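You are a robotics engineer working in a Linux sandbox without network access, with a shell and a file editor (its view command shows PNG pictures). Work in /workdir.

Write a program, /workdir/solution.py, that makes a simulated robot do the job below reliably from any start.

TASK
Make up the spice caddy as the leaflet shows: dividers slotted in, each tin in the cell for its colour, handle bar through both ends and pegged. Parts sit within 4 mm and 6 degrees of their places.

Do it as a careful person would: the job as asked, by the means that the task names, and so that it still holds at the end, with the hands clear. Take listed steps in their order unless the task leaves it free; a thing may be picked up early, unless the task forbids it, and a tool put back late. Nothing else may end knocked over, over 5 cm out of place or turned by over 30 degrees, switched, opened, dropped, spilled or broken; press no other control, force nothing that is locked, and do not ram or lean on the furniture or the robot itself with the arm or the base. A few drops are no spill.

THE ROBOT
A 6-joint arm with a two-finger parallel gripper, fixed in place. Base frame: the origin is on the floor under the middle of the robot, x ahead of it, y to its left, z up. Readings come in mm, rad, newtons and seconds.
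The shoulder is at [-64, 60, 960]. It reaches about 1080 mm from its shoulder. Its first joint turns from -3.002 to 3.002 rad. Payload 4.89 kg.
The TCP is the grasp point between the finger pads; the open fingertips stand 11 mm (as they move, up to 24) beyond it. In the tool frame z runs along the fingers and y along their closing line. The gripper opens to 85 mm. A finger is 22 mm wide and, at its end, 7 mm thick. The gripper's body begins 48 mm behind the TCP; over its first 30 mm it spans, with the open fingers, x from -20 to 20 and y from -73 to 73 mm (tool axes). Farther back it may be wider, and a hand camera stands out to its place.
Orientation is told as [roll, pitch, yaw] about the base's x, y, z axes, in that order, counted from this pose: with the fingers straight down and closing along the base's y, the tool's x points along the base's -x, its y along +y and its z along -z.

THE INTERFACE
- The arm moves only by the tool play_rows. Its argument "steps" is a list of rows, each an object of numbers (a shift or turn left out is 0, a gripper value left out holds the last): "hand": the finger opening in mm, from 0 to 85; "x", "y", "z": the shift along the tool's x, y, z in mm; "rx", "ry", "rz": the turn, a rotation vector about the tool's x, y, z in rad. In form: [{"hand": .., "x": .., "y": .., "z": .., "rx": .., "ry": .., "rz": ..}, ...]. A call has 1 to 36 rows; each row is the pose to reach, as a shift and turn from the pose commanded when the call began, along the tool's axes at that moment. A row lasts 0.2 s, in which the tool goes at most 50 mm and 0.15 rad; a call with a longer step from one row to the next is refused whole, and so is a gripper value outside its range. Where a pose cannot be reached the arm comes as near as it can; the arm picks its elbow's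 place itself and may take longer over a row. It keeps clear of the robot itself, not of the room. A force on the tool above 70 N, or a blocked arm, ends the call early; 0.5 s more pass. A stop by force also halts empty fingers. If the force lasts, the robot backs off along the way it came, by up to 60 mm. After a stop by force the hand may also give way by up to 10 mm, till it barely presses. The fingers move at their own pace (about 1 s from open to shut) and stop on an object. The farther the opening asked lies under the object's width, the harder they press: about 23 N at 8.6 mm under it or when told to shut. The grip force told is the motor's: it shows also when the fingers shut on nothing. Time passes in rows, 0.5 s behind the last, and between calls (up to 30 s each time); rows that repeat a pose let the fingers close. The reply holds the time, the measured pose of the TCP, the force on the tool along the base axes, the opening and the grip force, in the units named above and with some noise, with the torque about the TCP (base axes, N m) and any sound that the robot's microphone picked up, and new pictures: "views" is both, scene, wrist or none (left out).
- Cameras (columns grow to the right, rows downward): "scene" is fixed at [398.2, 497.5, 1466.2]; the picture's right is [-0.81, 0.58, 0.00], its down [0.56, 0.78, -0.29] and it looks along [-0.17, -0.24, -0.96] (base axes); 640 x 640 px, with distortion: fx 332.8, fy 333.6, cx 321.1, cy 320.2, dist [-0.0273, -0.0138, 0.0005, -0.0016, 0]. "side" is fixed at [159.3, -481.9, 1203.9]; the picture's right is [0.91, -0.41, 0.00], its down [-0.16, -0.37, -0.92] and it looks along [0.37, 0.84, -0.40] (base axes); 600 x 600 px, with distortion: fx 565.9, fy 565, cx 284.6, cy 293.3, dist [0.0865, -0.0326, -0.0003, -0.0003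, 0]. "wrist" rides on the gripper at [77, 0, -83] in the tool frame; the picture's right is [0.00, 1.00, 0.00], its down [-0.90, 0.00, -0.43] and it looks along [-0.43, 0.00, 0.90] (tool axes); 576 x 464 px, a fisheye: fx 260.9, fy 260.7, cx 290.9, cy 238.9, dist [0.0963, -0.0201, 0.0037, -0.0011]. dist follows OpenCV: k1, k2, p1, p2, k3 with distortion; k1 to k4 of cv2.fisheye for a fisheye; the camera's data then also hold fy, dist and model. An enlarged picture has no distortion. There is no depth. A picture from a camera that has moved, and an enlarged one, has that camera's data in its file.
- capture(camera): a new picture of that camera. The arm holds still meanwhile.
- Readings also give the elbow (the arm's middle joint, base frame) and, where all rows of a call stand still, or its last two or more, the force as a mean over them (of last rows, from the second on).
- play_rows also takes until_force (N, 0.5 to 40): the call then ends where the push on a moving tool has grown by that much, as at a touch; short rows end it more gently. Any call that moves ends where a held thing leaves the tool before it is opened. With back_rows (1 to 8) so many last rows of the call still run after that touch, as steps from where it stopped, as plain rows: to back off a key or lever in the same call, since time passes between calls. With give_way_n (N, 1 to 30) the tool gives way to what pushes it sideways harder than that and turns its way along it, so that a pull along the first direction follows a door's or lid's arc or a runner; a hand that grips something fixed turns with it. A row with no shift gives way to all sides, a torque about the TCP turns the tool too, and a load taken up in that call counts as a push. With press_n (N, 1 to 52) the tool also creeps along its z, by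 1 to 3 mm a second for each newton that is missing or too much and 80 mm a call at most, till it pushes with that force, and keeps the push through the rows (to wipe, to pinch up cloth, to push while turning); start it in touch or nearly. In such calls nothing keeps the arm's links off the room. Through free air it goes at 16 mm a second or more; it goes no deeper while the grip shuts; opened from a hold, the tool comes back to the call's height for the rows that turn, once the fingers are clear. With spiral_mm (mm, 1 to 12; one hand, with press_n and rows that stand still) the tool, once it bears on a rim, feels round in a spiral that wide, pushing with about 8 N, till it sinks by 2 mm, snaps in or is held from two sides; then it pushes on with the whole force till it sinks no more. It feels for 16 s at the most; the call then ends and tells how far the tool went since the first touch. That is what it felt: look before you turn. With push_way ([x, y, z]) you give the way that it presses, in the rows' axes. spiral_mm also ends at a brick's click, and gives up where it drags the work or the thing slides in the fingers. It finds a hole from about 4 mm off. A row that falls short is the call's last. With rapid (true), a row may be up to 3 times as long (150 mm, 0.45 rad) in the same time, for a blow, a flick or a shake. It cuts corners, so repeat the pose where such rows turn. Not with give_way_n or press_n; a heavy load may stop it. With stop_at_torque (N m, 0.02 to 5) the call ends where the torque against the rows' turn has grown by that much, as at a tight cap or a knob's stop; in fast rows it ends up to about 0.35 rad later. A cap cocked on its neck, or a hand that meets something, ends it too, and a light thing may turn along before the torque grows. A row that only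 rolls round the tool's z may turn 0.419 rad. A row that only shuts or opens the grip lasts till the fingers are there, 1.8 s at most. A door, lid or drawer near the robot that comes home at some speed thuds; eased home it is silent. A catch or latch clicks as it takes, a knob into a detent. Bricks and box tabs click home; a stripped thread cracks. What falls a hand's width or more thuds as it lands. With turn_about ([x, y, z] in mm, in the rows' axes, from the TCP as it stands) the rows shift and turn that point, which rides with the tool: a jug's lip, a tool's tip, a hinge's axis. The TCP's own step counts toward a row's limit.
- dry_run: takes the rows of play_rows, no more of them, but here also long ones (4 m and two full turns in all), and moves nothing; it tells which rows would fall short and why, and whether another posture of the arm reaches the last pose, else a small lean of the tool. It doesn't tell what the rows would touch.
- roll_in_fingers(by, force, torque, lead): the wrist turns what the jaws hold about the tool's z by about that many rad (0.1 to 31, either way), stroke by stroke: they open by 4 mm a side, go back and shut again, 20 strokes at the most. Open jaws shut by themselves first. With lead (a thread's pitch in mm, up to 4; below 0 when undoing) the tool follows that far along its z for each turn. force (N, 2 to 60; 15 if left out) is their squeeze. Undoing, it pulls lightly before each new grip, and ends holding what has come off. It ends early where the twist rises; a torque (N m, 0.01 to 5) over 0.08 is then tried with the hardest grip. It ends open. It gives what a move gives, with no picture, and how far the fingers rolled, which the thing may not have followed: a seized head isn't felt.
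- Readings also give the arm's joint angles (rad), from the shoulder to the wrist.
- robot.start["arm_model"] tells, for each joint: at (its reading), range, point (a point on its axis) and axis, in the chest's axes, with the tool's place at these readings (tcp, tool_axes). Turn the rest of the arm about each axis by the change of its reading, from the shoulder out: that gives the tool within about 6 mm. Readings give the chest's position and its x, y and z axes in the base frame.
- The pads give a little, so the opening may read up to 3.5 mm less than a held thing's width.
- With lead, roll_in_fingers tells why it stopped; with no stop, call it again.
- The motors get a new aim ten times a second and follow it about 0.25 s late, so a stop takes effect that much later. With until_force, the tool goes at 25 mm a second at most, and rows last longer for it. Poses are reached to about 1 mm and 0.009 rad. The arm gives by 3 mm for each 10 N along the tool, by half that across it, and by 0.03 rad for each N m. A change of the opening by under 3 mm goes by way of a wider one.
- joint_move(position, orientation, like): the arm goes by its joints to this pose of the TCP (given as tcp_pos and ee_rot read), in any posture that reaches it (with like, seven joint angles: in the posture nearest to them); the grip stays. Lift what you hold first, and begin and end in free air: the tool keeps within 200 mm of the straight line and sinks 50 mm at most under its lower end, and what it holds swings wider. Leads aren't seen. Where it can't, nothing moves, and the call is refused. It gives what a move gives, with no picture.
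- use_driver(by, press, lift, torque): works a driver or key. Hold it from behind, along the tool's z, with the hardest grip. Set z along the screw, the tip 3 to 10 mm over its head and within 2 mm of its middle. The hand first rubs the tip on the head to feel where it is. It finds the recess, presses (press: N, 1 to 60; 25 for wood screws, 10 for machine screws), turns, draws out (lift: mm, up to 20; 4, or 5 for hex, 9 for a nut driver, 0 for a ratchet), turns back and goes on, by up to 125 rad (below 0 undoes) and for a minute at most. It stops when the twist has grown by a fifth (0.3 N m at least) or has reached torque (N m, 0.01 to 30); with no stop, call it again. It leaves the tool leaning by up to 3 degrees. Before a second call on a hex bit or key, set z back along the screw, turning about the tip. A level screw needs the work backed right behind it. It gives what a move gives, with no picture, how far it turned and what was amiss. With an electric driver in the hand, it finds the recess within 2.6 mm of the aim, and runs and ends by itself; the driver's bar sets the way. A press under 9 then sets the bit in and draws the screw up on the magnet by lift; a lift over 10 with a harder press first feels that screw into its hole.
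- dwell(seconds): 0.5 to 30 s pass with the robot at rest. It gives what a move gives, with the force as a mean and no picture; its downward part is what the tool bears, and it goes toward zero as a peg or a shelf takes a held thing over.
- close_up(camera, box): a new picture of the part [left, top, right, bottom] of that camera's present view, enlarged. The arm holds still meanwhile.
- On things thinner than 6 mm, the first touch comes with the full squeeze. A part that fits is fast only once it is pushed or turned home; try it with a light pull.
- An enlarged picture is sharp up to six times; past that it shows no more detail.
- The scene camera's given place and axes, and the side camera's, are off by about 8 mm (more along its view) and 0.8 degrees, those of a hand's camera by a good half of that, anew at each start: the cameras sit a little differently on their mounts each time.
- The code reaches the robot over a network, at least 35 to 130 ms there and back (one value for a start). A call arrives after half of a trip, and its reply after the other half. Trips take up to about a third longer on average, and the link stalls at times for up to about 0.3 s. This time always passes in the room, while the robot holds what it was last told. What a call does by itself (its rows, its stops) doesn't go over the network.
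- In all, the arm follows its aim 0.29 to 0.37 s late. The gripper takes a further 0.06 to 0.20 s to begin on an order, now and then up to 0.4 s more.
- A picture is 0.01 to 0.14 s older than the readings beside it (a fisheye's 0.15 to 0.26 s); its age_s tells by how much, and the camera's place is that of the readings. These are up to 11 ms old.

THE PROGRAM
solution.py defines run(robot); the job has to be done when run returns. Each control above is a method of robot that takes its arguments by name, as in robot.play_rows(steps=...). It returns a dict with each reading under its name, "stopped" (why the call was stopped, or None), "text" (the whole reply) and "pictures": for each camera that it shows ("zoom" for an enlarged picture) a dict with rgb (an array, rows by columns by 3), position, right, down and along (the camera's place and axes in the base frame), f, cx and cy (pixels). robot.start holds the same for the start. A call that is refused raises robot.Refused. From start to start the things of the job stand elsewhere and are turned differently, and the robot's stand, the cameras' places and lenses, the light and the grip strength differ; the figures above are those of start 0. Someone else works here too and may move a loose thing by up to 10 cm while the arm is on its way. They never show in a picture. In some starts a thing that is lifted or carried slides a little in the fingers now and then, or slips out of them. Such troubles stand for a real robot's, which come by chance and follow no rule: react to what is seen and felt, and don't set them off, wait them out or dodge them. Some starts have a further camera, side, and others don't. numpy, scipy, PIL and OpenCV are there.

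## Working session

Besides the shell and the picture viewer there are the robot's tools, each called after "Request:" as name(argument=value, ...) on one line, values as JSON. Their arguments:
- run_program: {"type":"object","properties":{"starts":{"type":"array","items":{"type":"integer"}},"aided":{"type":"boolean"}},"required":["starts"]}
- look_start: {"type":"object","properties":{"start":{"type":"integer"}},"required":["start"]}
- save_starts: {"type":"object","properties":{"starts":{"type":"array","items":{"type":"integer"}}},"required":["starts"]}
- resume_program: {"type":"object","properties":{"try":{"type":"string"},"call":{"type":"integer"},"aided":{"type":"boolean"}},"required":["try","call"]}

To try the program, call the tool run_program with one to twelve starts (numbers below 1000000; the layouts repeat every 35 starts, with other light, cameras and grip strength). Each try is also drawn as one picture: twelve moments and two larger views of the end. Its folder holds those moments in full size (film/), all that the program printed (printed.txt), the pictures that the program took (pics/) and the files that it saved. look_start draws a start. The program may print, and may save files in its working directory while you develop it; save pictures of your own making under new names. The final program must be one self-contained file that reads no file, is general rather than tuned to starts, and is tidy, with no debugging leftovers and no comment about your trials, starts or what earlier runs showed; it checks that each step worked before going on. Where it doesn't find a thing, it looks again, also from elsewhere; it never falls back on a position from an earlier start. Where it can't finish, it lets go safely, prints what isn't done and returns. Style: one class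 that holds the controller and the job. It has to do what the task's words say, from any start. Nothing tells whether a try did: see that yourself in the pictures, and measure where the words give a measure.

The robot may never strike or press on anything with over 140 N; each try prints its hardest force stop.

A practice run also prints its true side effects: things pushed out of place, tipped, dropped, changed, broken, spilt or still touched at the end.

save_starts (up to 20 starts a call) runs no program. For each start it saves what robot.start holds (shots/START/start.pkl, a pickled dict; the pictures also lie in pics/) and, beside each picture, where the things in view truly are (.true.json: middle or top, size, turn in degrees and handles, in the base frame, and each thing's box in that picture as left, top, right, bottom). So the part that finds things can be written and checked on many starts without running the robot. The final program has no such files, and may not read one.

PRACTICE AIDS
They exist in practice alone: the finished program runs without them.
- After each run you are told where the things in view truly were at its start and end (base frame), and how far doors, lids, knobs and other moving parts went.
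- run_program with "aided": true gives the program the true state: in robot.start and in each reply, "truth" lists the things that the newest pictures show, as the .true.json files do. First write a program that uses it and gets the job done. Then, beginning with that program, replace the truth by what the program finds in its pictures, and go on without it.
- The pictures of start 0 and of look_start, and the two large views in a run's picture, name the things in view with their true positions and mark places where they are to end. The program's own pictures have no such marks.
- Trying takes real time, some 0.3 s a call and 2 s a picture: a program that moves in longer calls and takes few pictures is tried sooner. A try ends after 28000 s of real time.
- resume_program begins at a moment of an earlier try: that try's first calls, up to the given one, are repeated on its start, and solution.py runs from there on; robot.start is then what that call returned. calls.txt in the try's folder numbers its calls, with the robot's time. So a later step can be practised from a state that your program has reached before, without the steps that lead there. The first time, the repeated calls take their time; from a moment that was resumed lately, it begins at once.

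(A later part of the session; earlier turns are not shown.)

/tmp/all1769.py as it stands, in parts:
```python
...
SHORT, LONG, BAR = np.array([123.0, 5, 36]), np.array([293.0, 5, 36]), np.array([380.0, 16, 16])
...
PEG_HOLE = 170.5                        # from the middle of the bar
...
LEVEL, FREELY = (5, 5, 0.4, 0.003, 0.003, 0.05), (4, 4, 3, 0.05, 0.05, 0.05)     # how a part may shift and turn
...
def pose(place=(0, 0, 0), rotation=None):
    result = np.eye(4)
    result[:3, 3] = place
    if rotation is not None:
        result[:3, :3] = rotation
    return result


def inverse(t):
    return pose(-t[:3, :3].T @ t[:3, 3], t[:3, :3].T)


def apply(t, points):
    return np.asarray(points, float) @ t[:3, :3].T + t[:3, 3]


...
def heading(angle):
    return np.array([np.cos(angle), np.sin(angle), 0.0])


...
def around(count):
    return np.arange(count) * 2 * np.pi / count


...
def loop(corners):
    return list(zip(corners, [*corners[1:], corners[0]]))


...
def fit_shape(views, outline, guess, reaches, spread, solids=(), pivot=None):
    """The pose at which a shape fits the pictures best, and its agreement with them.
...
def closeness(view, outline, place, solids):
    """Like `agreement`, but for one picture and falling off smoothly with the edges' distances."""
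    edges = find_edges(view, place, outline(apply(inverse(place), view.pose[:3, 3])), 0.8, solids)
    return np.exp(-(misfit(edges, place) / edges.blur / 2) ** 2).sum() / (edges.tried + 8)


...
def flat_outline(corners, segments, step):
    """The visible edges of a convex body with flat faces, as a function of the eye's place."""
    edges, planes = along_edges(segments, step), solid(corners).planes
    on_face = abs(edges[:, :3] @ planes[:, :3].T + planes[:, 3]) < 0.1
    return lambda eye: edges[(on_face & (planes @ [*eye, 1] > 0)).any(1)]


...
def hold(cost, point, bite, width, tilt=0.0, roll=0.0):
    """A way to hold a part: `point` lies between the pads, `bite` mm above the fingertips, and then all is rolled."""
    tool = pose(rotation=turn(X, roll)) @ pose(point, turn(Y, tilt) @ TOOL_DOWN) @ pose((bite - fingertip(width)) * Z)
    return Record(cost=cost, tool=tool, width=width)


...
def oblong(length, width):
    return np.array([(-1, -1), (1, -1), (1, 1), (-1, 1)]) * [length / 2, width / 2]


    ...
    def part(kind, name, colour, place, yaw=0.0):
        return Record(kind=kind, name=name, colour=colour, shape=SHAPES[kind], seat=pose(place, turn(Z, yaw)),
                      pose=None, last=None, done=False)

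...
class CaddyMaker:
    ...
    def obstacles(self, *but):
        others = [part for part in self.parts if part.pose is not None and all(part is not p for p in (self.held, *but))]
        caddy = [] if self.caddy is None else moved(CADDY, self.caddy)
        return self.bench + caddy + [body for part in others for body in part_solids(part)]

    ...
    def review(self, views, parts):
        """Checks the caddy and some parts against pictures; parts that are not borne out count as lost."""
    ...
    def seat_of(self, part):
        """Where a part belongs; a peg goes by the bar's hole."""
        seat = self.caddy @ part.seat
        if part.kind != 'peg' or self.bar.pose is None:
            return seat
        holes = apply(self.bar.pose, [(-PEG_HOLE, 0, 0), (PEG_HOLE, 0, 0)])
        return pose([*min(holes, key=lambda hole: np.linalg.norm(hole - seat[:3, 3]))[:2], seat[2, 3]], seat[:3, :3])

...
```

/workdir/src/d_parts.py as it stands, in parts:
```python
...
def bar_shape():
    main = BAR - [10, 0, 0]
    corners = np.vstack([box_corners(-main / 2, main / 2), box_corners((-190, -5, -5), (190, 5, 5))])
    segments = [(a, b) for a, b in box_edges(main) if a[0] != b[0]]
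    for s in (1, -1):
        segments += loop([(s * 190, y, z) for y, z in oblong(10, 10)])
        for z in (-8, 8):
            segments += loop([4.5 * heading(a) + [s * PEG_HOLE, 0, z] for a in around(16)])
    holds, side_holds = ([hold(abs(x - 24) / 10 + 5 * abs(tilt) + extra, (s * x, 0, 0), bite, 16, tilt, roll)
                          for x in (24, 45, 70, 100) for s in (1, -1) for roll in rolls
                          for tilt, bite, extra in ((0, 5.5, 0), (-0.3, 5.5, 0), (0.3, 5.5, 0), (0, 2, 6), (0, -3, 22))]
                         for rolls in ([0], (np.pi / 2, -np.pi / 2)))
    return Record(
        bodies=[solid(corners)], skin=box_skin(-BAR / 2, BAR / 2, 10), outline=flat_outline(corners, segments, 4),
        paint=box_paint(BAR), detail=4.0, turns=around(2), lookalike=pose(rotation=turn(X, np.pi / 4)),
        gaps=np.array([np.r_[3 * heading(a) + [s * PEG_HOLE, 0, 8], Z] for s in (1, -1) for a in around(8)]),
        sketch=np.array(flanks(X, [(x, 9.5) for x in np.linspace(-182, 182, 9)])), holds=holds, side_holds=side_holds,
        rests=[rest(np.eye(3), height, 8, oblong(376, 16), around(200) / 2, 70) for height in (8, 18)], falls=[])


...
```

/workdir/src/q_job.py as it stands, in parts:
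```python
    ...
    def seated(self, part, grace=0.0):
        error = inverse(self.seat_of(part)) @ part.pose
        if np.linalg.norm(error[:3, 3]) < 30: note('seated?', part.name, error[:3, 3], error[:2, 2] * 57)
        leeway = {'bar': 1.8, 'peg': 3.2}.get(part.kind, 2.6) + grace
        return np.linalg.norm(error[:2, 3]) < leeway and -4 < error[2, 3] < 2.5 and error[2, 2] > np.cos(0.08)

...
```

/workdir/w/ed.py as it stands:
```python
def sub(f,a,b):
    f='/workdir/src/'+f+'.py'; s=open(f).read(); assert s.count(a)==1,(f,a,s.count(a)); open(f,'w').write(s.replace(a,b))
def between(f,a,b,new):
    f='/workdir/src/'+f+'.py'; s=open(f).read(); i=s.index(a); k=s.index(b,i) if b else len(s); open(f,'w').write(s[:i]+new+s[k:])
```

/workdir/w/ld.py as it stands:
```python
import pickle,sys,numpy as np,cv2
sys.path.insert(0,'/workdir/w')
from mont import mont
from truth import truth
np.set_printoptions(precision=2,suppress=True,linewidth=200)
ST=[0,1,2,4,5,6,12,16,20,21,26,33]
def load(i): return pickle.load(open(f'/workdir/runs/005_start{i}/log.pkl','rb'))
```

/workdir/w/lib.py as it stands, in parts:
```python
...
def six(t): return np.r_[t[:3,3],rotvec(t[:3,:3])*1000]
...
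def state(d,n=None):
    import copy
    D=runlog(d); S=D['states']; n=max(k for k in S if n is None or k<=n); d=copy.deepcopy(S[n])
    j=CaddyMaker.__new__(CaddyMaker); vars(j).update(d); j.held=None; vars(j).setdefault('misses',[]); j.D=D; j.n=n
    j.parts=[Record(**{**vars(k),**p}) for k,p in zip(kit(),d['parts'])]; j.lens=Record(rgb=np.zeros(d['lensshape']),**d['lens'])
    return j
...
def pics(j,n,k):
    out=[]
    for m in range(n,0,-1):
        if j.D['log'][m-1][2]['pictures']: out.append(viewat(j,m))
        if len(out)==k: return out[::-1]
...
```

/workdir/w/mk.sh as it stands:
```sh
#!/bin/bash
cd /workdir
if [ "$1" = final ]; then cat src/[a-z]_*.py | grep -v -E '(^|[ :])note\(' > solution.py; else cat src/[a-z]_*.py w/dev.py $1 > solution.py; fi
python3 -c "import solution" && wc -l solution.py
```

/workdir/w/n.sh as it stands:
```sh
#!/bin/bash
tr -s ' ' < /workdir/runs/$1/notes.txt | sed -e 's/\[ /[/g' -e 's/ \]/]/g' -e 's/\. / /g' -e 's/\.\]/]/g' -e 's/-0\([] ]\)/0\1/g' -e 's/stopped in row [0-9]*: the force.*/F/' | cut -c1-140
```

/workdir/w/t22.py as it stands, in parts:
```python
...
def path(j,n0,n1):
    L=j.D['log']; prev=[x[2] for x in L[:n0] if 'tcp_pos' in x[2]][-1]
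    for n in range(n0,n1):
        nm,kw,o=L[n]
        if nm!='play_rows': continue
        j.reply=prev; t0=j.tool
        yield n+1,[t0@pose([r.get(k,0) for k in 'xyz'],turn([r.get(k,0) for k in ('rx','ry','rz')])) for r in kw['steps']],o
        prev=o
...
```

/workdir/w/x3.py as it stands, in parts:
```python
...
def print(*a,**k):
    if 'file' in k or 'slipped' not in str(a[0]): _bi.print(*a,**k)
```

View /workdir/w/o.png

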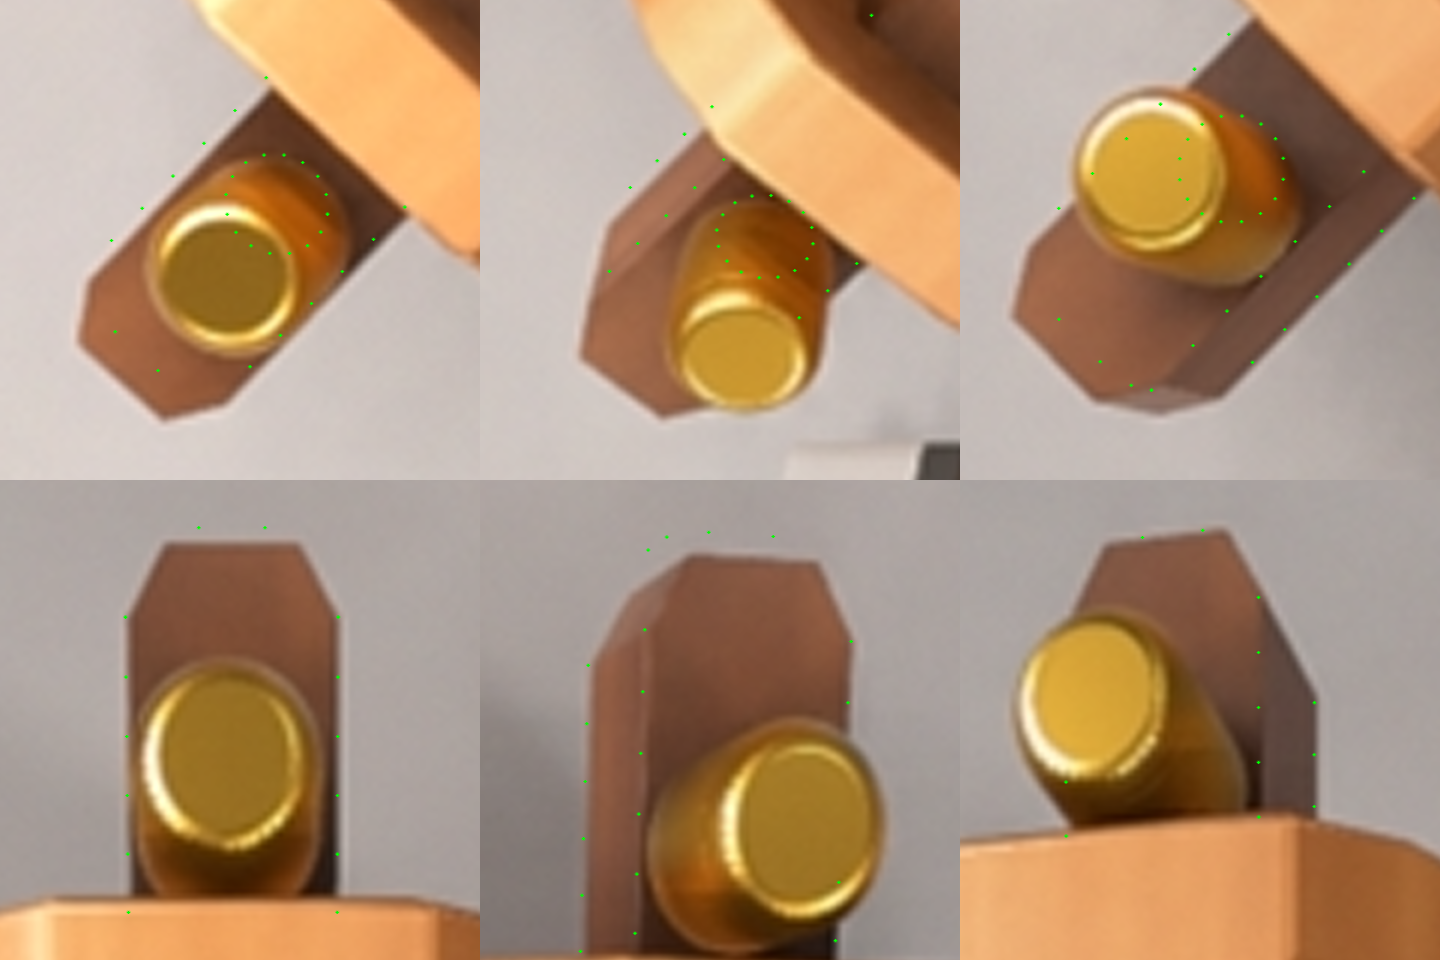

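```bash
cd /workdir/w; ./n.sh 038_start147 | tail -22 | grep -v tin; sed -n '/^def solid/,/^def box_skin/p' ../src/a_geom.py; cat dev.py
```

```text
[415] measure handle bar [-0.6 -1.3 -0.1] [2.8 -0.5 1.7] 0.94 6
[415] measure right peg [0.4 1.7 -2.4] [2.7 19.8 0.4] 0.73 3
[415] measure left peg [-0.8 2.2 -0.7] [28 7.9 0.3] 0.82 3
[415] seated? handle bar [0.6 0.1 -0.9] [-0.1 0]
[415] seated? right peg [0.4 1.7 -2.4] [1.1 -0.2]
[415] seated? left peg [-0.8 2.2 -0.7] [0.4 -1.6]
def solid(corners, margin=0.0):
    """A convex obstacle. The margin is extra room that moves should leave around it."""
    corners = np.asarray(corners, float)
    planes = np.unique(ConvexHull(corners).equations.round(4), axis=0)
    return Record(corners=corners, planes=planes, low=corners.min(0), high=corners.max(0), margin=margin)


def moved(solids, t):
    result = []
    for body in solids:
        corners = apply(t, body.corners)
        result.append(Record(corners=corners, planes=body.planes @ inverse(t), low=corners.min(0), high=corners.max(0),
                             margin=body.margin))
    return result


def box_corners(low, high):
    return np.array(list(itertools.product(*zip(low, high))), float)


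def block(low, high, margin=0.0):
    return solid(box_corners(low, high), margin)


def clearance(points, solids, enough=30.0):
    """The least distance (at most `enough`) from any of the points to any of the solids."""
    least, low, high = enough, points.min(0), points.max(0)
    for body in solids:
        if max((body.low - high).max(), (low - body.high).max()) - body.margin >= least:
            continue
        outside = np.maximum(np.maximum(body.low - points, points - body.high), 0)
        outside = np.sqrt(np.einsum('ij,ij->i', outside, outside))
        near = outside <= max(least + body.margin, 0)
        if near.any():
            depth = (body.planes[:, :3] @ points[near].T + body.planes[:, 3:]).max(0)
            least = min(least, np.where(depth > 0, np.maximum(depth, outside[near]), depth).min() - body.margin)
    return least


def hidden(points, eye, solids):
    """Which points have a solid between themselves and the eye."""
    result = np.zeros(len(points), bool)
    low, high = np.minimum(points.min(0), eye), np.maximum(points.max(0), eye)
    for body in solids:
        if (body.low > high).any() or (body.high < low + 1).any():
            continue
        start = body.planes[:, :3] @ points.T + body.planes[:, 3:] + 1.0
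        slope = body.planes[:, :3] @ (eye - points).T
        cut = -start / np.where(abs(slope) < 1e-9, 1e-9, slope)
        result |= np.where(slope <= -1e-9, cut, 0).max(0) < np.where(slope > -1e-9, cut, 1).min(0)
    return result


def caddy_solids():
    result = [block((-69.2, -END_OUT, -30), (69.2, END_OUT, FLOOR_Z))]
    for s in (1, -1):
        result.append(block((s * 57.5, -END_IN, 0), (s * 69.2, END_IN, RIM_Z)))
        result.append(solid([(x, s * y, z) for x, z in END_OUTLINE for y in (END_IN, END_OUT)]))
    return result


def bench_solids():
    """The table and the wall behind it, and the mat with its stands."""
    result = [block((TABLE[0], TABLE[2], -700), (TABLE[1], 1500, TABLE_Z), -2),
              block((MAT[0], MAT[2], -100), (MAT[1], MAT[3], 0), -2),
              block((TABLE[1] - 70, -1500, 100), (TABLE[1] + 100, 1500, 1500))]
    for clip in CLIPS:
        result += moved([block((-6, side * 3.2, 0), (6, side * 11.5, 12)) for side in (1, -1)], clip)
    result += [block((-188, y - 7, 0), (-156, y + 7, 10)) for y in (-110, 110)]
    result += [solid(round_skin([(0, HOLDER_TOP, 13)], 9) + [x, y, 0]) for x, y in PEG_HOLDERS]
    return result


CADDY = caddy_solids()
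CLIPS = [pose((x + d, y, 0)) for x, y in SHORT_STANDS for d in (-36.5, 36.5)]     # the two halves of each stand
CLIPS += [pose((LONG_STAND[0], y, 0), turn(Z, np.pi / 2)) for y in (-88.0, 88.0)]



import pickle as _pk, time as _tm, traceback as _tb, copy as _cp, base64 as _b64, zlib as _zl
np.set_printoptions(precision=1,suppress=True,linewidth=200)
def six(t): return np.r_[t[:3,3],rotvec(t[:3,:3])*1000]
_LOG=[]; _F=[None]; _ST={}; _RESUME=None
def note(*a):
    print(f'[{len(_LOG)}]',*a,file=_F[0],flush=True)
def _strip(o): return dict(o,pictures={k:{a:b for a,b in c.items() if a!='rgb'} for k,c in (o.get('pictures') or {}).items()})
def _snap(j):
    d={k:v for k,v in vars(j).items() if k not in ('robot','parts','held','reply','lens','get_bearings')}
    d['parts']=[{k:v for k,v in vars(p).items() if k!='shape'} for p in j.parts]; d['reply']=_strip(j.reply)
    d['lens']={k:v for k,v in vars(j.lens).items() if k not in ('rgb','lab','usable')}; d['lensshape']=j.lens.rgb.shape
    return _cp.deepcopy(d)
def _restore(d,robot):
    j=CaddyMaker.__new__(CaddyMaker); d=_cp.deepcopy(d); vars(j).update(d); j.robot=robot; j.held=None; vars(j).setdefault('misses',[])
    j.parts=[Record(**{**vars(k),**p}) for k,p in zip(kit(),d['parts'])]; j.lens=Record(rgb=np.zeros(d['lensshape']),**d['lens'])
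    return j
_adv=CaddyMaker.advance
def _advance(self,part,*a,**k):
    _ST[len(_LOG)]=_snap(self); return _adv(self,part,*a,**k)
CaddyMaker.advance=_advance
class Logged:
    def __init__(s,robot): s.r=robot; s.start=robot.start; s.Refused=robot.Refused
    def __getattr__(s,name):
        def call(**kw):
            o=getattr(s.r,name)(**kw)
            _LOG.append((name,kw,_strip(o)))
            return o
        return call
_run=run
def run(robot):
    _F[0]=open('notes.txt','w'); t=_tm.time()
    try:
        if _RESUME:
            j=_restore(_pk.loads(_zl.decompress(_b64.b64decode(_RESUME))),Logged(robot)); j.reply=robot.start; j.aim=j.aim if gap(j.aim,j.reading)[0]<2 else j.reading; j.get_bearings=lambda:None; j.work_through()
        else: _run(Logged(robot))
    except Exception: note(_tb.format_exc()[-600:]); print(_tb.format_exc().strip().split("\n")[-1])
    finally: _pk.dump(dict(start=robot.start,log=_LOG,states=_ST),open('log.pkl','wb'))
    print('calls',len(_LOG),'real',round(_tm.time()-t),'cpu',round(_tm.process_time()))

_se=CaddyMaker.search
def _search(self,part):
    _ST[len(_LOG)]=_snap(self); note('search',part.name,part.last); return _se(self,part)
CaddyMaker.search=_search
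```

```bash
cd /workdir/w; cat > t56.py <<'E'
from lib import *
import lib
from scipy.optimize import minimize
lib.note=lambda *a:0
def mk(x0,w,L,h=8):
    top=[(s*x,s*y,zz) for s in (1,-1) for x,y,zz in ((x0,-8,8),(L,-w,h),(L,w,h),(x0,8,8))]
    cs=np.array([(x,y,z*k) for x,y,z in top for k in (1,-1)])
    segs=[(a,b) for k in (1,-1) for a,b in loop([(x,y,z*k) for x,y,z in top])]
    long=[(a,b) for a,b in segs if abs(a[0]-b[0])>50]; short=[(a,b) for a,b in segs if abs(a[0]-b[0])<50]+[((x,y,z),(x,y,-z)) for x,y,z in top if abs(x)==L]
    return flat_outline(cs,long,4),flat_outline(cs,short,1)
D=[]
for r in ('038_start147','038_start139','038_start152','038_start144'):
    j=state(r); n=len(j.D['log']); V=pics(j,n,6); b=j.bar
    for p in j.parts[-2:]: p.pose=j.seat_of(p)
    A,B=mk(184,5,190); S=j.obstacles(b)
    pl,fit=fit_shape(V,lambda e:np.vstack([A(e),B(e)]),j.seat_of(b),[8,5,4,2,1.5,1],FREELY,S); print(r,six(inverse(j.seat_of(b))@pl),fit); D.append((V,pl,S))
def sc(x):
    B=mk(*x)[1]; return np.mean([closeness(v,B,pl,S) for V,pl,S in D for v in V])
x=[184,5,190,8]
for _ in range(2):
  for k in range(4):
    o=[(round(sc(x[:k]+[x[k]+d]+x[k+1:]),3),x[k]+d) for d in (-1.5,-1,-.5,-.25,0,.25,.5,1) if k<3 or x[k]+d<=8]; x[k]=max(o)[1]; print(k,[(float(a),b) for a,b in o])
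E
python3 t56.py | tail -12 | sed -n '1,4p;9,12p'
```

```text
038_start147 [ 2.2  0.2 -0.5  1.4 -1.7  2.8] 0.9638336347197106
038_start139 [ 1.  -0.4 -0.2 -1.5 -0.8  3.5] 0.9655172413793104
038_start152 [-0.8  0.  -0.7 -1.3  0.2 -4.5] 0.9669642857142857
038_start144 [-0.1 -0.6 -0.4  3.5 -0.2 -0.8] 0.9646017699115044
0 [(0.484, 182.5), (0.515, 183), (0.552, 183.5), (0.573, 183.75), (0.584, 184), (0.581, 184.25), (0.573, 184.5), (0.554, 185)]
1 [(0.249, 3.5), (0.335, 4), (0.476, 4.5), (0.541, 4.75), (0.584, 5), (0.572, 5.25), (0.514, 5.5), (0.408, 6)]
2 [(0.13, 188.5), (0.205, 189), (0.396, 189.5), (0.533, 189.75), (0.584, 190), (0.517, 190.25), (0.411, 190.5), (0.309, 191)]
3 [(0.432, 6.0), (0.499, 6.5), (0.566, 7.0), (0.582, 7.25), (0.584, 7.5), (0.578, 7.75), (0.558, 8.0)]
```

```bash
cd /workdir/w; python3 - <<'E'
from ed import *
between('d_parts',"    main = BAR - [10, 0, 0]","    holds, side_holds = ([hold(abs(x - 24)",'''    face = [(s * x, s * y) for s in (1, -1) for x, y in ((184, -8), (190, -5), (190, 5), (184, 8))]
    corners = np.array([(x, y, z) for x, y in face for z in (-8, 8)])
    segments = [((x, y, -8), (x, y, 8)) for x, y in oblong(380, 10)]
    for z in (-8, 8):
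        segments += loop([(x, y, z) for x, y in face])
        for s in (1, -1):
            segments += loop([4.5 * heading(a) + [s * PEG_HOLE, 0, z] for a in around(16)])
            segments += [((s * 190, y - 0.1, z), (s * 190, y + 0.1, z)) for y in np.linspace(-4, 4, 6)]
''')
sub('q_job',"""        leeway = {'bar': 1.8, 'peg': 3.2}.get(part.kind, 2.6) + grace
        return np.linalg.norm(error[:2, 3]) < leeway and""","""        leeway = np.add({'bar': (1.3, 3), 'peg': 3.2}.get(part.kind, 2.6), grace)
        return np.linalg.norm(error[:2, 3] / leeway) < 1 and""")
E
cat > t57.py <<'E'
from lib import *
import lib,sys
lib.note=lambda *a:0
for r in sorted(os.path.basename(d) for r in sys.argv[1:] for d in glob.glob(f'/workdir/runs/{r}*')):
    j=state(r); n=len(j.D['log']); V=pics(j,n,6); b=j.bar
    for p in j.parts[-3:]: p.pose=j.seat_of(p); p.done=True
    j.review(V,j.parts[-3:])
    print(r,j.caddy[:2,3],*[(inverse(j.seat_of(p))@p.pose)[:3,3] for p in j.parts[-3:]],apply(j.work,b.pose[:3,3]),apply(j.work,j.caddy[:3,3]))
E
python3 t57.py 038
```

```text
038_start137 [-0.1 -0.2] [-0.8 -0.5 -0.7] [ 0.2  0.7 -1.3] [-0.5 -0.8 -1.1] [610.7 379.7 888.1] [610.3 380.4 748.8]
038_start139 [-0.1 -0.2] [ 1.9 -0.3 -0.3] [-0.4  0.5 -1.4] [-0.  -0.7 -0.6] [609.8 382.5 887.9] [609.5 380.6 748.2]
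038_start142 [-0. -0.] [ 0.7  0.3 -0.8] [-0.6  0.6 -1.1] [ 0.5 -0.7 -0.6] [658.8 331.6 887.7] [659.1 331.  748.4]
038_start144 [-0.1  0.1] [-0.1 -0.7 -0.4] [-0.   0.9 -1.3] [ 0.5 -0.6 -0.8] [710.9 329.6 888.4] [710.3 329.7 748.8]
038_start146 [ 0. -0.] [ 1.4 -0.9 -1. ] [ 0.3 -0.6 -2. ] [-0.1 -0.4 -1.6] [611.7 381.5 887.9] [610.9 380.  748.9]
038_start147 [ 0.1 -0.1] [ 2.4  0.1 -0.9] [ 0.4 -0.1 -2.4] [-0.8  0.4 -0.8] [559.5 431.2 887.7] [559.6 428.7 748.6]
038_start152 [0.  0.1] [-0.7  0.1 -1.1] [-0.6  0.5 -0.2] [ 0.1 -0.2 -1.5] [ 760.1 -169.5  887.7] [ 760.4 -168.9  748.8]
038_start153 [-0.1 -0.3] [ 0.9 -0.2 -0.7] [-0.2 -0.3 -1.7] [-0.8 -0.3 -0.7] [710.  380.7 888.3] [710.  379.7 749. ]
```

```bash
cd /workdir; w/mk.sh
```

```text
1943 solution.py
```

Request:
run_program(starts=[154,156,161,148,149,155,158,140])

```text
start 154: the program ran to its end; ended at 977 s after 478 calls; force stops 0; side effects: none; picture: runs/039_start154/film.png
truly, at the start (base frame, mm): short divider middle [430.0, 652.0, 768.0], turned 0.0 degrees; short divider middle [430.0, 698.0, 768.0], turned 0.0 degrees; short divider middle [430.0, 208.0, 768.0], turned 0.0 degrees; short divider middle [430.0, 162.0, 768.0], turned 0.0 degrees; long divider middle [440.0, 430.0, 768.0], turned -90.0 degrees; black spice tin middle [564.0, 753.0, 790.0], turned 152.0 degrees; green spice tin middle [469.0, 111.0, 790.0], turned -58.0 degrees; pink spice tin middle [642.0, 866.0, 761.0], turned 172.0 degrees; white spice tin middle [328.0, 93.0, 780.0], turned -68.0 degrees; blue spice tin middle [482.0, 20.0, 780.0], turned 55.0 degrees; red spice tin middle [638.0, 153.0, 790.0], turned -2.0 degrees; yellow spice tin middle [747.0, 707.0, 780.0], turned -129.0 degrees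; purple spice tin middle [681.0, 85.0, 790.0], turned -41.0 degrees; orange spice tin middle [491.0, 850.0, 780.0], turned 90.0 degrees; teal spice tin middle [570.0, 660.0, 790.0], turned -104.0 degrees; handle bar middle [325.0, 382.0, 748.0], turned -97.0 degrees
truly, at the end (base frame, mm): short divider middle [560.0, 343.0, 786.0], turned 180.0 degrees; short divider middle [560.0, 517.0, 786.0], turned 0.0 degrees; short divider middle [560.0, 459.0, 786.0], turned 0.0 degrees; short divider middle [560.0, 401.0, 786.0], turned 0.0 degrees; long divider middle [560.0, 430.0, 786.0], turned -90.0 degrees; black spice tin middle [590.0, 546.0, 808.0], turned -177.0 degrees; green spice tin middle [590.0, 489.0, 808.0], turned -4.0 degrees; pink spice tin middle [590.0, 431.0, 808.0], turned -100.0 degrees; white spice tin middle [591.0, 373.0, 808.0], turned -14.0 degrees; blue spice tin middle [590.0, 315.0, 808.0], turned 152.0 degrees; red spice tin middle [530.0, 547.0, 808.0], turned 58.0 degrees; yellow spice tin middle [530.0, 488.0, 808.0], turned -119.0 degrees; purple spice tin middle [530.0, 430.0, 808.0], turned 13.0 degrees; orange spice tin middle [531.0, 372.0, 808.0], turned 84.0 degrees; teal spice tin middle [530.0, 313.0, 808.0], turned 154.0 degrees; handle bar middle [559.0, 430.0, 889.0], turned -90.0 degrees
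pink tin: it slipped out of the fingers
handle bar: it slipped out of the fingers
The caddy is made up.
calls 478 real 1438 cpu 203

start 156: the program ran to its end; ended at 1102 s after 518 calls; force stops 0; side effects: none; picture: runs/039_start156/film.png
truly, at the start (base frame, mm): short divider middle [530.0, 552.0, 768.0], turned 0.0 degrees; short divider middle [530.0, 598.0, 768.0], turned 0.0 degrees; short divider middle [530.0, 108.0, 768.0], turned 0.0 degrees; short divider middle [530.0, 62.0, 768.0], turned 0.0 degrees; long divider middle [540.0, 330.0, 768.0], turned -90.0 degrees; black spice tin middle [674.0, 588.0, 790.0], turned 136.0 degrees; green spice tin middle [620.0, -77.0, 780.0], turned 33.0 degrees; pink spice tin middle [591.0, 721.0, 780.0], turned 46.0 degrees; white spice tin middle [512.0, -65.0, 780.0], turned -158.0 degrees; blue spice tin middle [825.0, 25.0, 780.0], turned -170.0 degrees; red spice tin middle [407.0, 128.0, 780.0], turned -26.0 degrees; yellow spice tin middle [704.0, 763.0, 762.0], turned -4.0 degrees; purple spice tin middle [661.0, 25.0, 790.0], turned -36.0 degrees; orange spice tin middle [860.0, 596.0, 761.0], turned 95.0 degrees; teal spice tin middle [549.0, 750.0, 762.0], turned 175.0 degrees; handle bar middle [488.0, 330.0, 768.0], turned -90.0 degrees
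truly, at the end (base frame, mm): short divider middle [660.0, 243.0, 786.0], turned 0.0 degrees; short divider middle [660.0, 417.0, 786.0], turned 0.0 degrees; short divider middle [659.0, 301.0, 786.0], turned 0.0 degrees; short divider middle [659.0, 359.0, 786.0], turned 0.0 degrees; long divider middle [660.0, 331.0, 786.0], turned -90.0 degrees; black spice tin middle [691.0, 446.0, 808.0], turned -170.0 degrees; green spice tin middle [691.0, 388.0, 808.0], turned 105.0 degrees; pink spice tin middle [691.0, 331.0, 808.0], turned 58.0 degrees; white spice tin middle [691.0, 271.0, 808.0], turned -86.0 degrees; blue spice tin middle [691.0, 214.0, 808.0], turned -86.0 degrees; red spice tin middle [631.0, 446.0, 808.0], turned 34.0 degrees; yellow spice tin middle [630.0, 389.0, 808.0], turned -136.0 degrees; purple spice tin middle [630.0, 331.0, 808.0], turned 24.0 degrees; orange spice tin middle [630.0, 270.0, 808.0], turned -104.0 degrees; teal spice tin middle [631.0, 215.0, 808.0], turned -114.0 degrees; handle bar middle [660.0, 329.0, 889.0], turned 90.0 degrees
orange tin: it had to be drawn clear
The caddy is made up.
calls 518 real 1656 cpu 223

start 161: the program ran to its end; ended at 890 s after 445 calls; force stops 0; side effects: none; picture: runs/039_start161/film.png
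truly, at the start (base frame, mm): short divider middle [480.0, 602.0, 768.0], turned 0.0 degrees; short divider middle [480.0, 648.0, 768.0], turned 0.0 degrees; short divider middle [480.0, 158.0, 768.0], turned 0.0 degrees; short divider middle [480.0, 112.0, 768.0], turned 0.0 degrees; long divider middle [490.0, 380.0, 768.0], turned -90.0 degrees; black spice tin middle [654.0, 782.0, 780.0], turned -117.0 degrees; green spice tin middle [612.0, -52.0, 761.0], turned -8.0 degrees; pink spice tin middle [785.0, 684.0, 780.0], turned -82.0 degrees; white spice tin middle [507.0, -9.0, 780.0], turned -93.0 degrees; blue spice tin middle [764.0, 24.0, 780.0], turned -81.0 degrees; red spice tin middle [689.0, -16.0, 780.0], turned -115.0 degrees; yellow spice tin middle [358.0, 666.0, 780.0], turned 174.0 degrees; purple spice tin middle [616.0, 92.0, 790.0], turned 174.0 degrees; orange spice tin middle [712.0, 682.0, 790.0], turned 137.0 degrees; teal spice tin middle [506.0, 771.0, 780.0], turned -27.0 degrees; handle bar middle [438.0, 380.0, 768.0], turned -90.0 degrees
truly, at the end (base frame, mm): short divider middle [610.0, 293.0, 786.0], turned 180.0 degrees; short divider middle [610.0, 467.0, 786.0], turned 0.0 degrees; short divider middle [610.0, 351.0, 786.0], turned 0.0 degrees; short divider middle [611.0, 409.0, 786.0], turned 0.0 degrees; long divider middle [610.0, 380.0, 786.0], turned -90.0 degrees; black spice tin middle [640.0, 498.0, 808.0], turned -81.0 degrees; green spice tin middle [640.0, 438.0, 808.0], turned 59.0 degrees; pink spice tin middle [639.0, 379.0, 808.0], turned -60.0 degrees; white spice tin middle [638.0, 323.0, 808.0], turned -27.0 degrees; blue spice tin middle [639.0, 265.0, 808.0], turned 2.0 degrees; red spice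 tin middle [581.0, 498.0, 808.0], turned -42.0 degrees; yellow spice tin middle [581.0, 439.0, 808.0], turned 73.0 degrees; purple spice tin middle [580.0, 378.0, 808.0], turned -138.0 degrees; orange spice tin middle [580.0, 322.0, 808.0], turned 149.0 degrees; teal spice tin middle [580.0, 264.0, 808.0], turned -140.0 degrees; handle bar middle [610.0, 380.0, 889.0], turned 90.0 degrees
The caddy is made up.
calls 445 real 1361 cpu 165

start 148: the program ran to its end; ended at 863 s after 416 calls; force stops 0; side effects: none; picture: runs/039_start148/film.png
truly, at the start (base frame, mm): short divider middle [630.0, 52.0, 768.0], turned 0.0 degrees; short divider middle [630.0, 98.0, 768.0], turned 0.0 degrees; short divider middle [630.0, -392.0, 768.0], turned 0.0 degrees; short divider middle [630.0, -438.0, 768.0], turned 0.0 degrees; long divider middle [640.0, -170.0, 768.0], turned -90.0 degrees; black spice tin middle [927.0, 81.0, 780.0], turned -103.0 degrees; green spice tin middle [777.0, -513.0, 790.0], turned -66.0 degrees; pink spice tin middle [840.0, 48.0, 790.0], turned -85.0 degrees; white spice tin middle [516.0, -490.0, 780.0], turned -14.0 degrees; blue spice tin middle [944.0, -445.0, 780.0], turned 8.0 degrees; red spice tin middle [830.0, -420.0, 790.0], turned -98.0 degrees; yellow spice tin middle [514.0, 96.0, 780.0], turned 174.0 degrees; purple spice tin middle [615.0, -559.0, 780.0], turned 157.0 degrees; orange spice tin middle [750.0, 225.0, 780.0], turned -95.0 degrees; teal spice tin middle [697.0, 156.0, 790.0], turned 67.0 degrees; handle bar middle [588.0, -170.0, 768.0], turned -90.0 degrees
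truly, at the end (base frame, mm): short divider middle [760.0, -141.0, 786.0], turned 0.0 degrees; short divider middle [760.0, -82.0, 786.0], turned 0.0 degrees; short divider middle [760.0, -257.0, 786.0], turned 0.0 degrees; short divider middle [760.0, -198.0, 786.0], turned 0.0 degrees; long divider middle [760.0, -169.0, 786.0], turned -90.0 degrees; black spice tin middle [790.0, -54.0, 808.0], turned -175.0 degrees; green spice tin middle [790.0, -111.0, 808.0], turned -72.0 degrees; pink spice tin middle [790.0, -170.0, 808.0], turned -133.0 degrees; white spice tin middle [791.0, -227.0, 808.0], turned -1.0 degrees; blue spice tin middle [789.0, -286.0, 808.0], turned -33.0 degrees; red spice tin middle [730.0, -54.0, 808.0], turned -2.0 degrees; yellow spice tin middle [731.0, -112.0, 808.0], turned 139.0 degrees; purple spice tin middle [732.0, -170.0, 808.0], turned 163.0 degrees; orange spice tin middle [730.0, -228.0, 808.0], turned -149.0 degrees; teal spice tin middle [731.0, -285.0, 808.0], turned 7.0 degrees; handle bar middle [760.0, -171.0, 889.0], turned 90.0 degrees
yellow tin: the fingers did not close on it as planned
The caddy is made up.
calls 416 real 1277 cpu 154

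start 149: the program ran to its end; ended at 896 s after 431 calls; force stops 0; side effects: none; picture: runs/039_start149/film.png
truly, at the start (base frame, mm): short divider middle [580.0, 552.0, 768.0], turned 0.0 degrees; short divider middle [580.0, 598.0, 768.0], turned 0.0 degrees; short divider middle [580.0, 108.0, 768.0], turned 0.0 degrees; short divider middle [580.0, 62.0, 768.0], turned 0.0 degrees; long divider middle [590.0, 330.0, 768.0], turned -90.0 degrees; black spice tin middle [868.0, 660.0, 780.0], turned -17.0 degrees; green spice tin middle [879.0, -5.0, 780.0], turned -32.0 degrees; pink spice tin middle [468.0, 753.0, 762.0], turned 32.0 degrees; white spice tin middle [717.0, 42.0, 790.0], turned 46.0 degrees; blue spice tin middle [760.0, 121.0, 790.0], turned 38.0 degrees; red spice tin middle [478.0, -27.0, 780.0], turned -24.0 degrees; yellow spice tin middle [745.0, 548.0, 790.0], turned -168.0 degrees; purple spice tin middle [792.0, -8.0, 790.0], turned -89.0 degrees; orange spice tin middle [468.0, 626.0, 780.0], turned 24.0 degrees; teal spice tin middle [731.0, 732.0, 780.0], turned -122.0 degrees; handle bar middle [538.0, 330.0, 768.0], turned -90.0 degrees
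truly, at the end (base frame, mm): short divider middle [709.0, 359.0, 786.0], turned 0.0 degrees; short divider middle [710.0, 417.0, 786.0], turned 0.0 degrees; short divider middle [710.0, 301.0, 786.0], turned 0.0 degrees; short divider middle [710.0, 243.0, 786.0], turned 0.0 degrees; long divider middle [709.0, 330.0, 786.0], turned -90.0 degrees; black spice tin middle [741.0, 447.0, 808.0], turned 19.0 degrees; green spice tin middle [740.0, 388.0, 808.0], turned 28.0 degrees; pink spice tin middle [741.0, 331.0, 808.0], turned -9.0 degrees; white spice tin middle [741.0, 272.0, 808.0], turned 100.0 degrees; blue spice tin middle [740.0, 214.0, 808.0], turned 44.0 degrees; red spice tin middle [680.0, 446.0, 808.0], turned 60.0 degrees; yellow spice tin middle [679.0, 389.0, 808.0], turned 43.0 degrees; purple spice tin middle [681.0, 330.0, 808.0], turned -30.0 degrees; orange spice tin middle [681.0, 272.0, 808.0], turned 26.0 degrees; teal spice tin middle [680.0, 214.0, 808.0], turned 142.0 degrees; handle bar middle [710.0, 331.0, 889.0], turned 90.0 degrees
orange tin: it is no longer where it was
The caddy is made up.
calls 431 real 1327 cpu 169

start 155: the program ran to its end; ended at 946 s after 438 calls; force stops 0; side effects: none; picture: runs/039_start155/film.png
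truly, at the start (base frame, mm): short divider middle [530.0, 452.0, 768.0], turned 0.0 degrees; short divider middle [530.0, 498.0, 768.0], turned 0.0 degrees; short divider middle [530.0, 8.0, 768.0], turned 0.0 degrees; short divider middle [530.0, -38.0, 768.0], turned 0.0 degrees; long divider middle [540.0, 230.0, 768.0], turned -90.0 degrees; black spice tin middle [443.0, 613.0, 780.0], turned -179.0 degrees; green spice tin middle [468.0, -167.0, 780.0], turned 137.0 degrees; pink spice tin middle [632.0, 471.0, 790.0], turned -71.0 degrees; white spice tin middle [838.0, -44.0, 780.0], turned 148.0 degrees; blue spice tin middle [690.0, 34.0, 790.0], turned -177.0 degrees; red spice tin middle [592.0, -164.0, 780.0], turned 6.0 degrees; yellow spice tin middle [523.0, 626.0, 780.0], turned -72.0 degrees; purple spice tin middle [648.0, -48.0, 790.0], turned -156.0 degrees; orange spice tin middle [767.0, 480.0, 790.0], turned -147.0 degrees; teal spice tin middle [845.0, 557.0, 761.0], turned 89.0 degrees; handle bar middle [488.0, 230.0, 768.0], turned -90.0 degrees
truly, at the end (base frame, mm): short divider middle [660.0, 144.0, 786.0], turned -180.0 degrees; short divider middle [660.0, 318.0, 786.0], turned 0.0 degrees; short divider middle [660.0, 202.0, 786.0], turned 0.0 degrees; short divider middle [660.0, 259.0, 786.0], turned 0.0 degrees; long divider middle [659.0, 230.0, 786.0], turned 90.0 degrees; black spice tin middle [690.0, 346.0, 808.0], turned 61.0 degrees; green spice tin middle [690.0, 289.0, 808.0], turned -134.0 degrees; pink spice tin middle [690.0, 230.0, 808.0], turned -53.0 degrees; white spice tin middle [689.0, 173.0, 808.0], turned -146.0 degrees; blue spice tin middle [689.0, 115.0, 808.0], turned -15.0 degrees; red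 spice tin middle [630.0, 348.0, 808.0], turned 96.0 degrees; yellow spice tin middle [630.0, 289.0, 808.0], turned -66.0 degrees; purple spice tin middle [629.0, 230.0, 808.0], turned 174.0 degrees; orange spice tin middle [630.0, 171.0, 808.0], turned -123.0 degrees; teal spice tin middle [629.0, 113.0, 808.0], turned -46.0 degrees; handle bar middle [660.0, 231.0, 889.0], turned -90.0 degrees
black tin: the fingers did not close on it as planned
The caddy is made up.
calls 438 real 1406 cpu 176

start 158: the program ran to its end; ended at 949 s after 463 calls; force stops 0; side effects: none; picture: runs/039_start158/film.png
truly, at the start (base frame, mm): short divider middle [480.0, 702.0, 768.0], turned 0.0 degrees; short divider middle [480.0, 748.0, 768.0], turned 0.0 degrees; short divider middle [480.0, 258.0, 768.0], turned 0.0 degrees; short divider middle [480.0, 212.0, 768.0], turned 0.0 degrees; long divider middle [490.0, 480.0, 768.0], turned -90.0 degrees; black spice tin middle [372.0, 840.0, 780.0], turned 105.0 degrees; green spice tin middle [533.0, 146.0, 790.0], turned -36.0 degrees; pink spice tin middle [607.0, 709.0, 790.0], turned 97.0 degrees; white spice tin middle [749.0, 59.0, 761.0], turned 9.0 degrees; blue spice tin middle [688.0, 274.0, 790.0], turned -106.0 degrees; red spice tin middle [720.0, 474.0, 790.0], turned 75.0 degrees; yellow spice tin middle [680.0, 828.0, 790.0], turned -151.0 degrees; purple spice tin middle [419.0, 90.0, 780.0], turned -83.0 degrees; orange spice tin middle [511.0, 909.0, 761.0], turned -174.0 degrees; teal spice tin middle [772.0, 763.0, 780.0], turned -112.0 degrees; handle bar middle [438.0, 480.0, 768.0], turned -90.0 degrees
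truly, at the end (base frame, mm): short divider middle [610.0, 509.0, 786.0], turned 0.0 degrees; short divider middle [610.0, 566.0, 786.0], turned 0.0 degrees; short divider middle [610.0, 393.0, 786.0], turned 0.0 degrees; short divider middle [609.0, 451.0, 786.0], turned 0.0 degrees; long divider middle [610.0, 479.0, 786.0], turned -90.0 degrees; black spice tin middle [640.0, 596.0, 808.0], turned 123.0 degrees; green spice tin middle [641.0, 538.0, 808.0], turned 12.0 degrees; pink spice tin middle [641.0, 480.0, 808.0], turned 95.0 degrees; white spice tin middle [640.0, 423.0, 808.0], turned 164.0 degrees; blue spice tin middle [640.0, 364.0, 808.0], turned -16.0 degrees; red spice tin middle [579.0, 597.0, 808.0], turned 111.0 degrees; yellow spice tin middle [580.0, 539.0, 808.0], turned -157.0 degrees; purple spice tin middle [580.0, 481.0, 808.0], turned -29.0 degrees; orange spice tin middle [581.0, 422.0, 808.0], turned 170.0 degrees; teal spice tin middle [580.0, 364.0, 808.0], turned -52.0 degrees; handle bar middle [610.0, 480.0, 889.0], turned 90.0 degrees
The caddy is made up.
calls 463 real 1405 cpu 160

start 140: the program ran to its end; ended at 830 s after 413 calls; force stops 0; side effects: none; picture: runs/039_start140/film.png
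truly, at the start (base frame, mm): short divider middle [430.0, 602.0, 768.0], turned 0.0 degrees; short divider middle [430.0, 648.0, 768.0], turned 0.0 degrees; short divider middle [430.0, 158.0, 768.0], turned 0.0 degrees; short divider middle [430.0, 112.0, 768.0], turned 0.0 degrees; long divider middle [440.0, 380.0, 768.0], turned -90.0 degrees; black spice tin middle [623.0, 768.0, 780.0], turned 168.0 degrees; green spice tin middle [386.0, -46.0, 761.0], turned 6.0 degrees; pink spice tin middle [647.0, 583.0, 790.0], turned 30.0 degrees; white spice tin middle [670.0, -7.0, 780.0], turned 172.0 degrees; blue spice tin middle [639.0, 150.0, 790.0], turned -97.0 degrees; red spice tin middle [455.0, -11.0, 780.0], turned 133.0 degrees; yellow spice tin middle [741.0, 682.0, 780.0], turned -48.0 degrees; purple spice tin middle [715.0, 97.0, 780.0], turned 94.0 degrees; orange spice tin middle [334.0, 722.0, 780.0], turned -105.0 degrees; teal spice tin middle [673.0, 433.0, 790.0], turned -88.0 degrees; handle bar middle [340.0, 369.0, 748.0], turned 87.0 degrees
truly, at the end (base frame, mm): short divider middle [559.0, 409.0, 786.0], turned 0.0 degrees; short divider middle [560.0, 467.0, 786.0], turned -180.0 degrees; short divider middle [560.0, 351.0, 786.0], turned 0.0 degrees; short divider middle [560.0, 293.0, 786.0], turned 0.0 degrees; long divider middle [560.0, 379.0, 786.0], turned -90.0 degrees; black spice tin middle [591.0, 496.0, 808.0], turned -156.0 degrees; green spice tin middle [591.0, 438.0, 808.0], turned -160.0 degrees; pink spice tin middle [590.0, 381.0, 808.0], turned 66.0 degrees; white spice tin middle [591.0, 322.0, 808.0], turned -128.0 degrees; blue spice tin middle [590.0, 264.0, 808.0], turned -20.0 degrees; red spice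 tin middle [530.0, 496.0, 808.0], turned -143.0 degrees; yellow spice tin middle [532.0, 438.0, 808.0], turned -41.0 degrees; purple spice tin middle [530.0, 380.0, 808.0], turned 148.0 degrees; orange spice tin middle [531.0, 322.0, 808.0], turned -118.0 degrees; teal spice tin middle [531.0, 265.0, 808.0], turned -172.0 degrees; handle bar middle [560.0, 379.0, 889.0], turned 90.0 degrees
handle bar: the fingers met something on their way to it
The caddy is made up.
calls 413 real 1266 cpu 172
```

```bash
cd /workdir; for s in 148 155 140 156; do echo "== $s"; w/n.sh 039_start$s | grep -v "caddy \[" | grep -B4 -A8 TROUBLE | grep -E "plan|TROUBLE|found|search|grasp|drag" | cut -c1-110; done
```

```text
== 148
[240] plan yellow tin 0.1 hold [0 0 38 0 0 0] 60 to 0 [-30 58.1 57.9]
[244] grasp yellow tin [-1.1 -0.5 -0.2 -3.7 0.5 1.2] 31.6 [-0.7 -0.4 0.2]
[246] lose yellow tin the fingers did not close on it as planned
[246] TROUBLE yellow tin the fingers did not close on it as planned
[246] search yellow tin [-246.1 265.8 30.1]
[252] found yellow tin [-247.9 197.8 30.1] [0 0 1] 0.85 0.15 1
[252] plan yellow tin 0.1 hold [0 0 38 0 0 0] 60 to 0 [-29.3 56.8 58]
[256] grasp yellow tin [1.5 -0.2 0.8 0.6 3.7 1.8] 43.9 [-0.2 1 0.3]
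== 155
[152] plan black tin 0.1 hold [0 0 38 0 0 0] 60 to 0 [29.8 116.4 58.2]
[156] grasp black tin [-0.5 -0.2 -0.1 0.1 -2.9 -2.6] 32.5 [0.6 0.1 0.2]
[158] lose black tin the fingers did not close on it as planned
[158] TROUBLE black tin the fingers did not close on it as planned
[158] search black tin [-217.2 382.8 30.2]
[164] found black tin [-213.3 443 29.7] [0 0 1] 0.86 0.24 1
[164] plan black tin 0.1 hold [0 0 38 0 0 0] 60 to 0 [29.8 116.4 58.2]
[168] grasp black tin [-0.1 -0.2 -0.1 1 -0.1 3.7] 44.1 [0.3 0.6 0.3]
== 140
[319] plan handle bar 13.1 hold [-70 0 18.8 0 0 0] 32 to 0 [0.1 -153.1 140]
[324] TROUBLE handle bar the fingers met something on their way to it
[324] search handle bar [-220.4 -10.9 -1.8]
[330] found handle bar [-220.1 -11 -1.8] [0 0 1] 0.95 0.11 1
[334] plan handle bar 14.3 hold [-24 0 22.3 0 0 0] 24 to 0 [0.3 -153.1 140.3]
[338] grasp handle bar [1.2 -0.4 -0.4 1.2 3.7 3.1] 16.1 [0.2 0.5 0.6]
== 156
[302] drag orange tin [-21.2 21.2 0] [0.3 0.2 -0.9]
[306] dragged [-21.7 21.2 -1.4] [2 0.1 2.3]
[309] TROUBLE orange tin it had to be drawn clear
[309] search orange tin [199.1 266.4 11.9]
[315] found orange tin [180.9 275.2 12.1] [1 0.1 0] 0.89 0.11 1
[315] plan orange tin 14.0 hold [-15.8 0 -37.2 0 -1945.8 0] 60 to 2 [0 -260 21.7]
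[319] grasp orange tin [0.1 0.5 0.2 -2 -1.1 -3.7] 42.9 [0 0 0.1]
```

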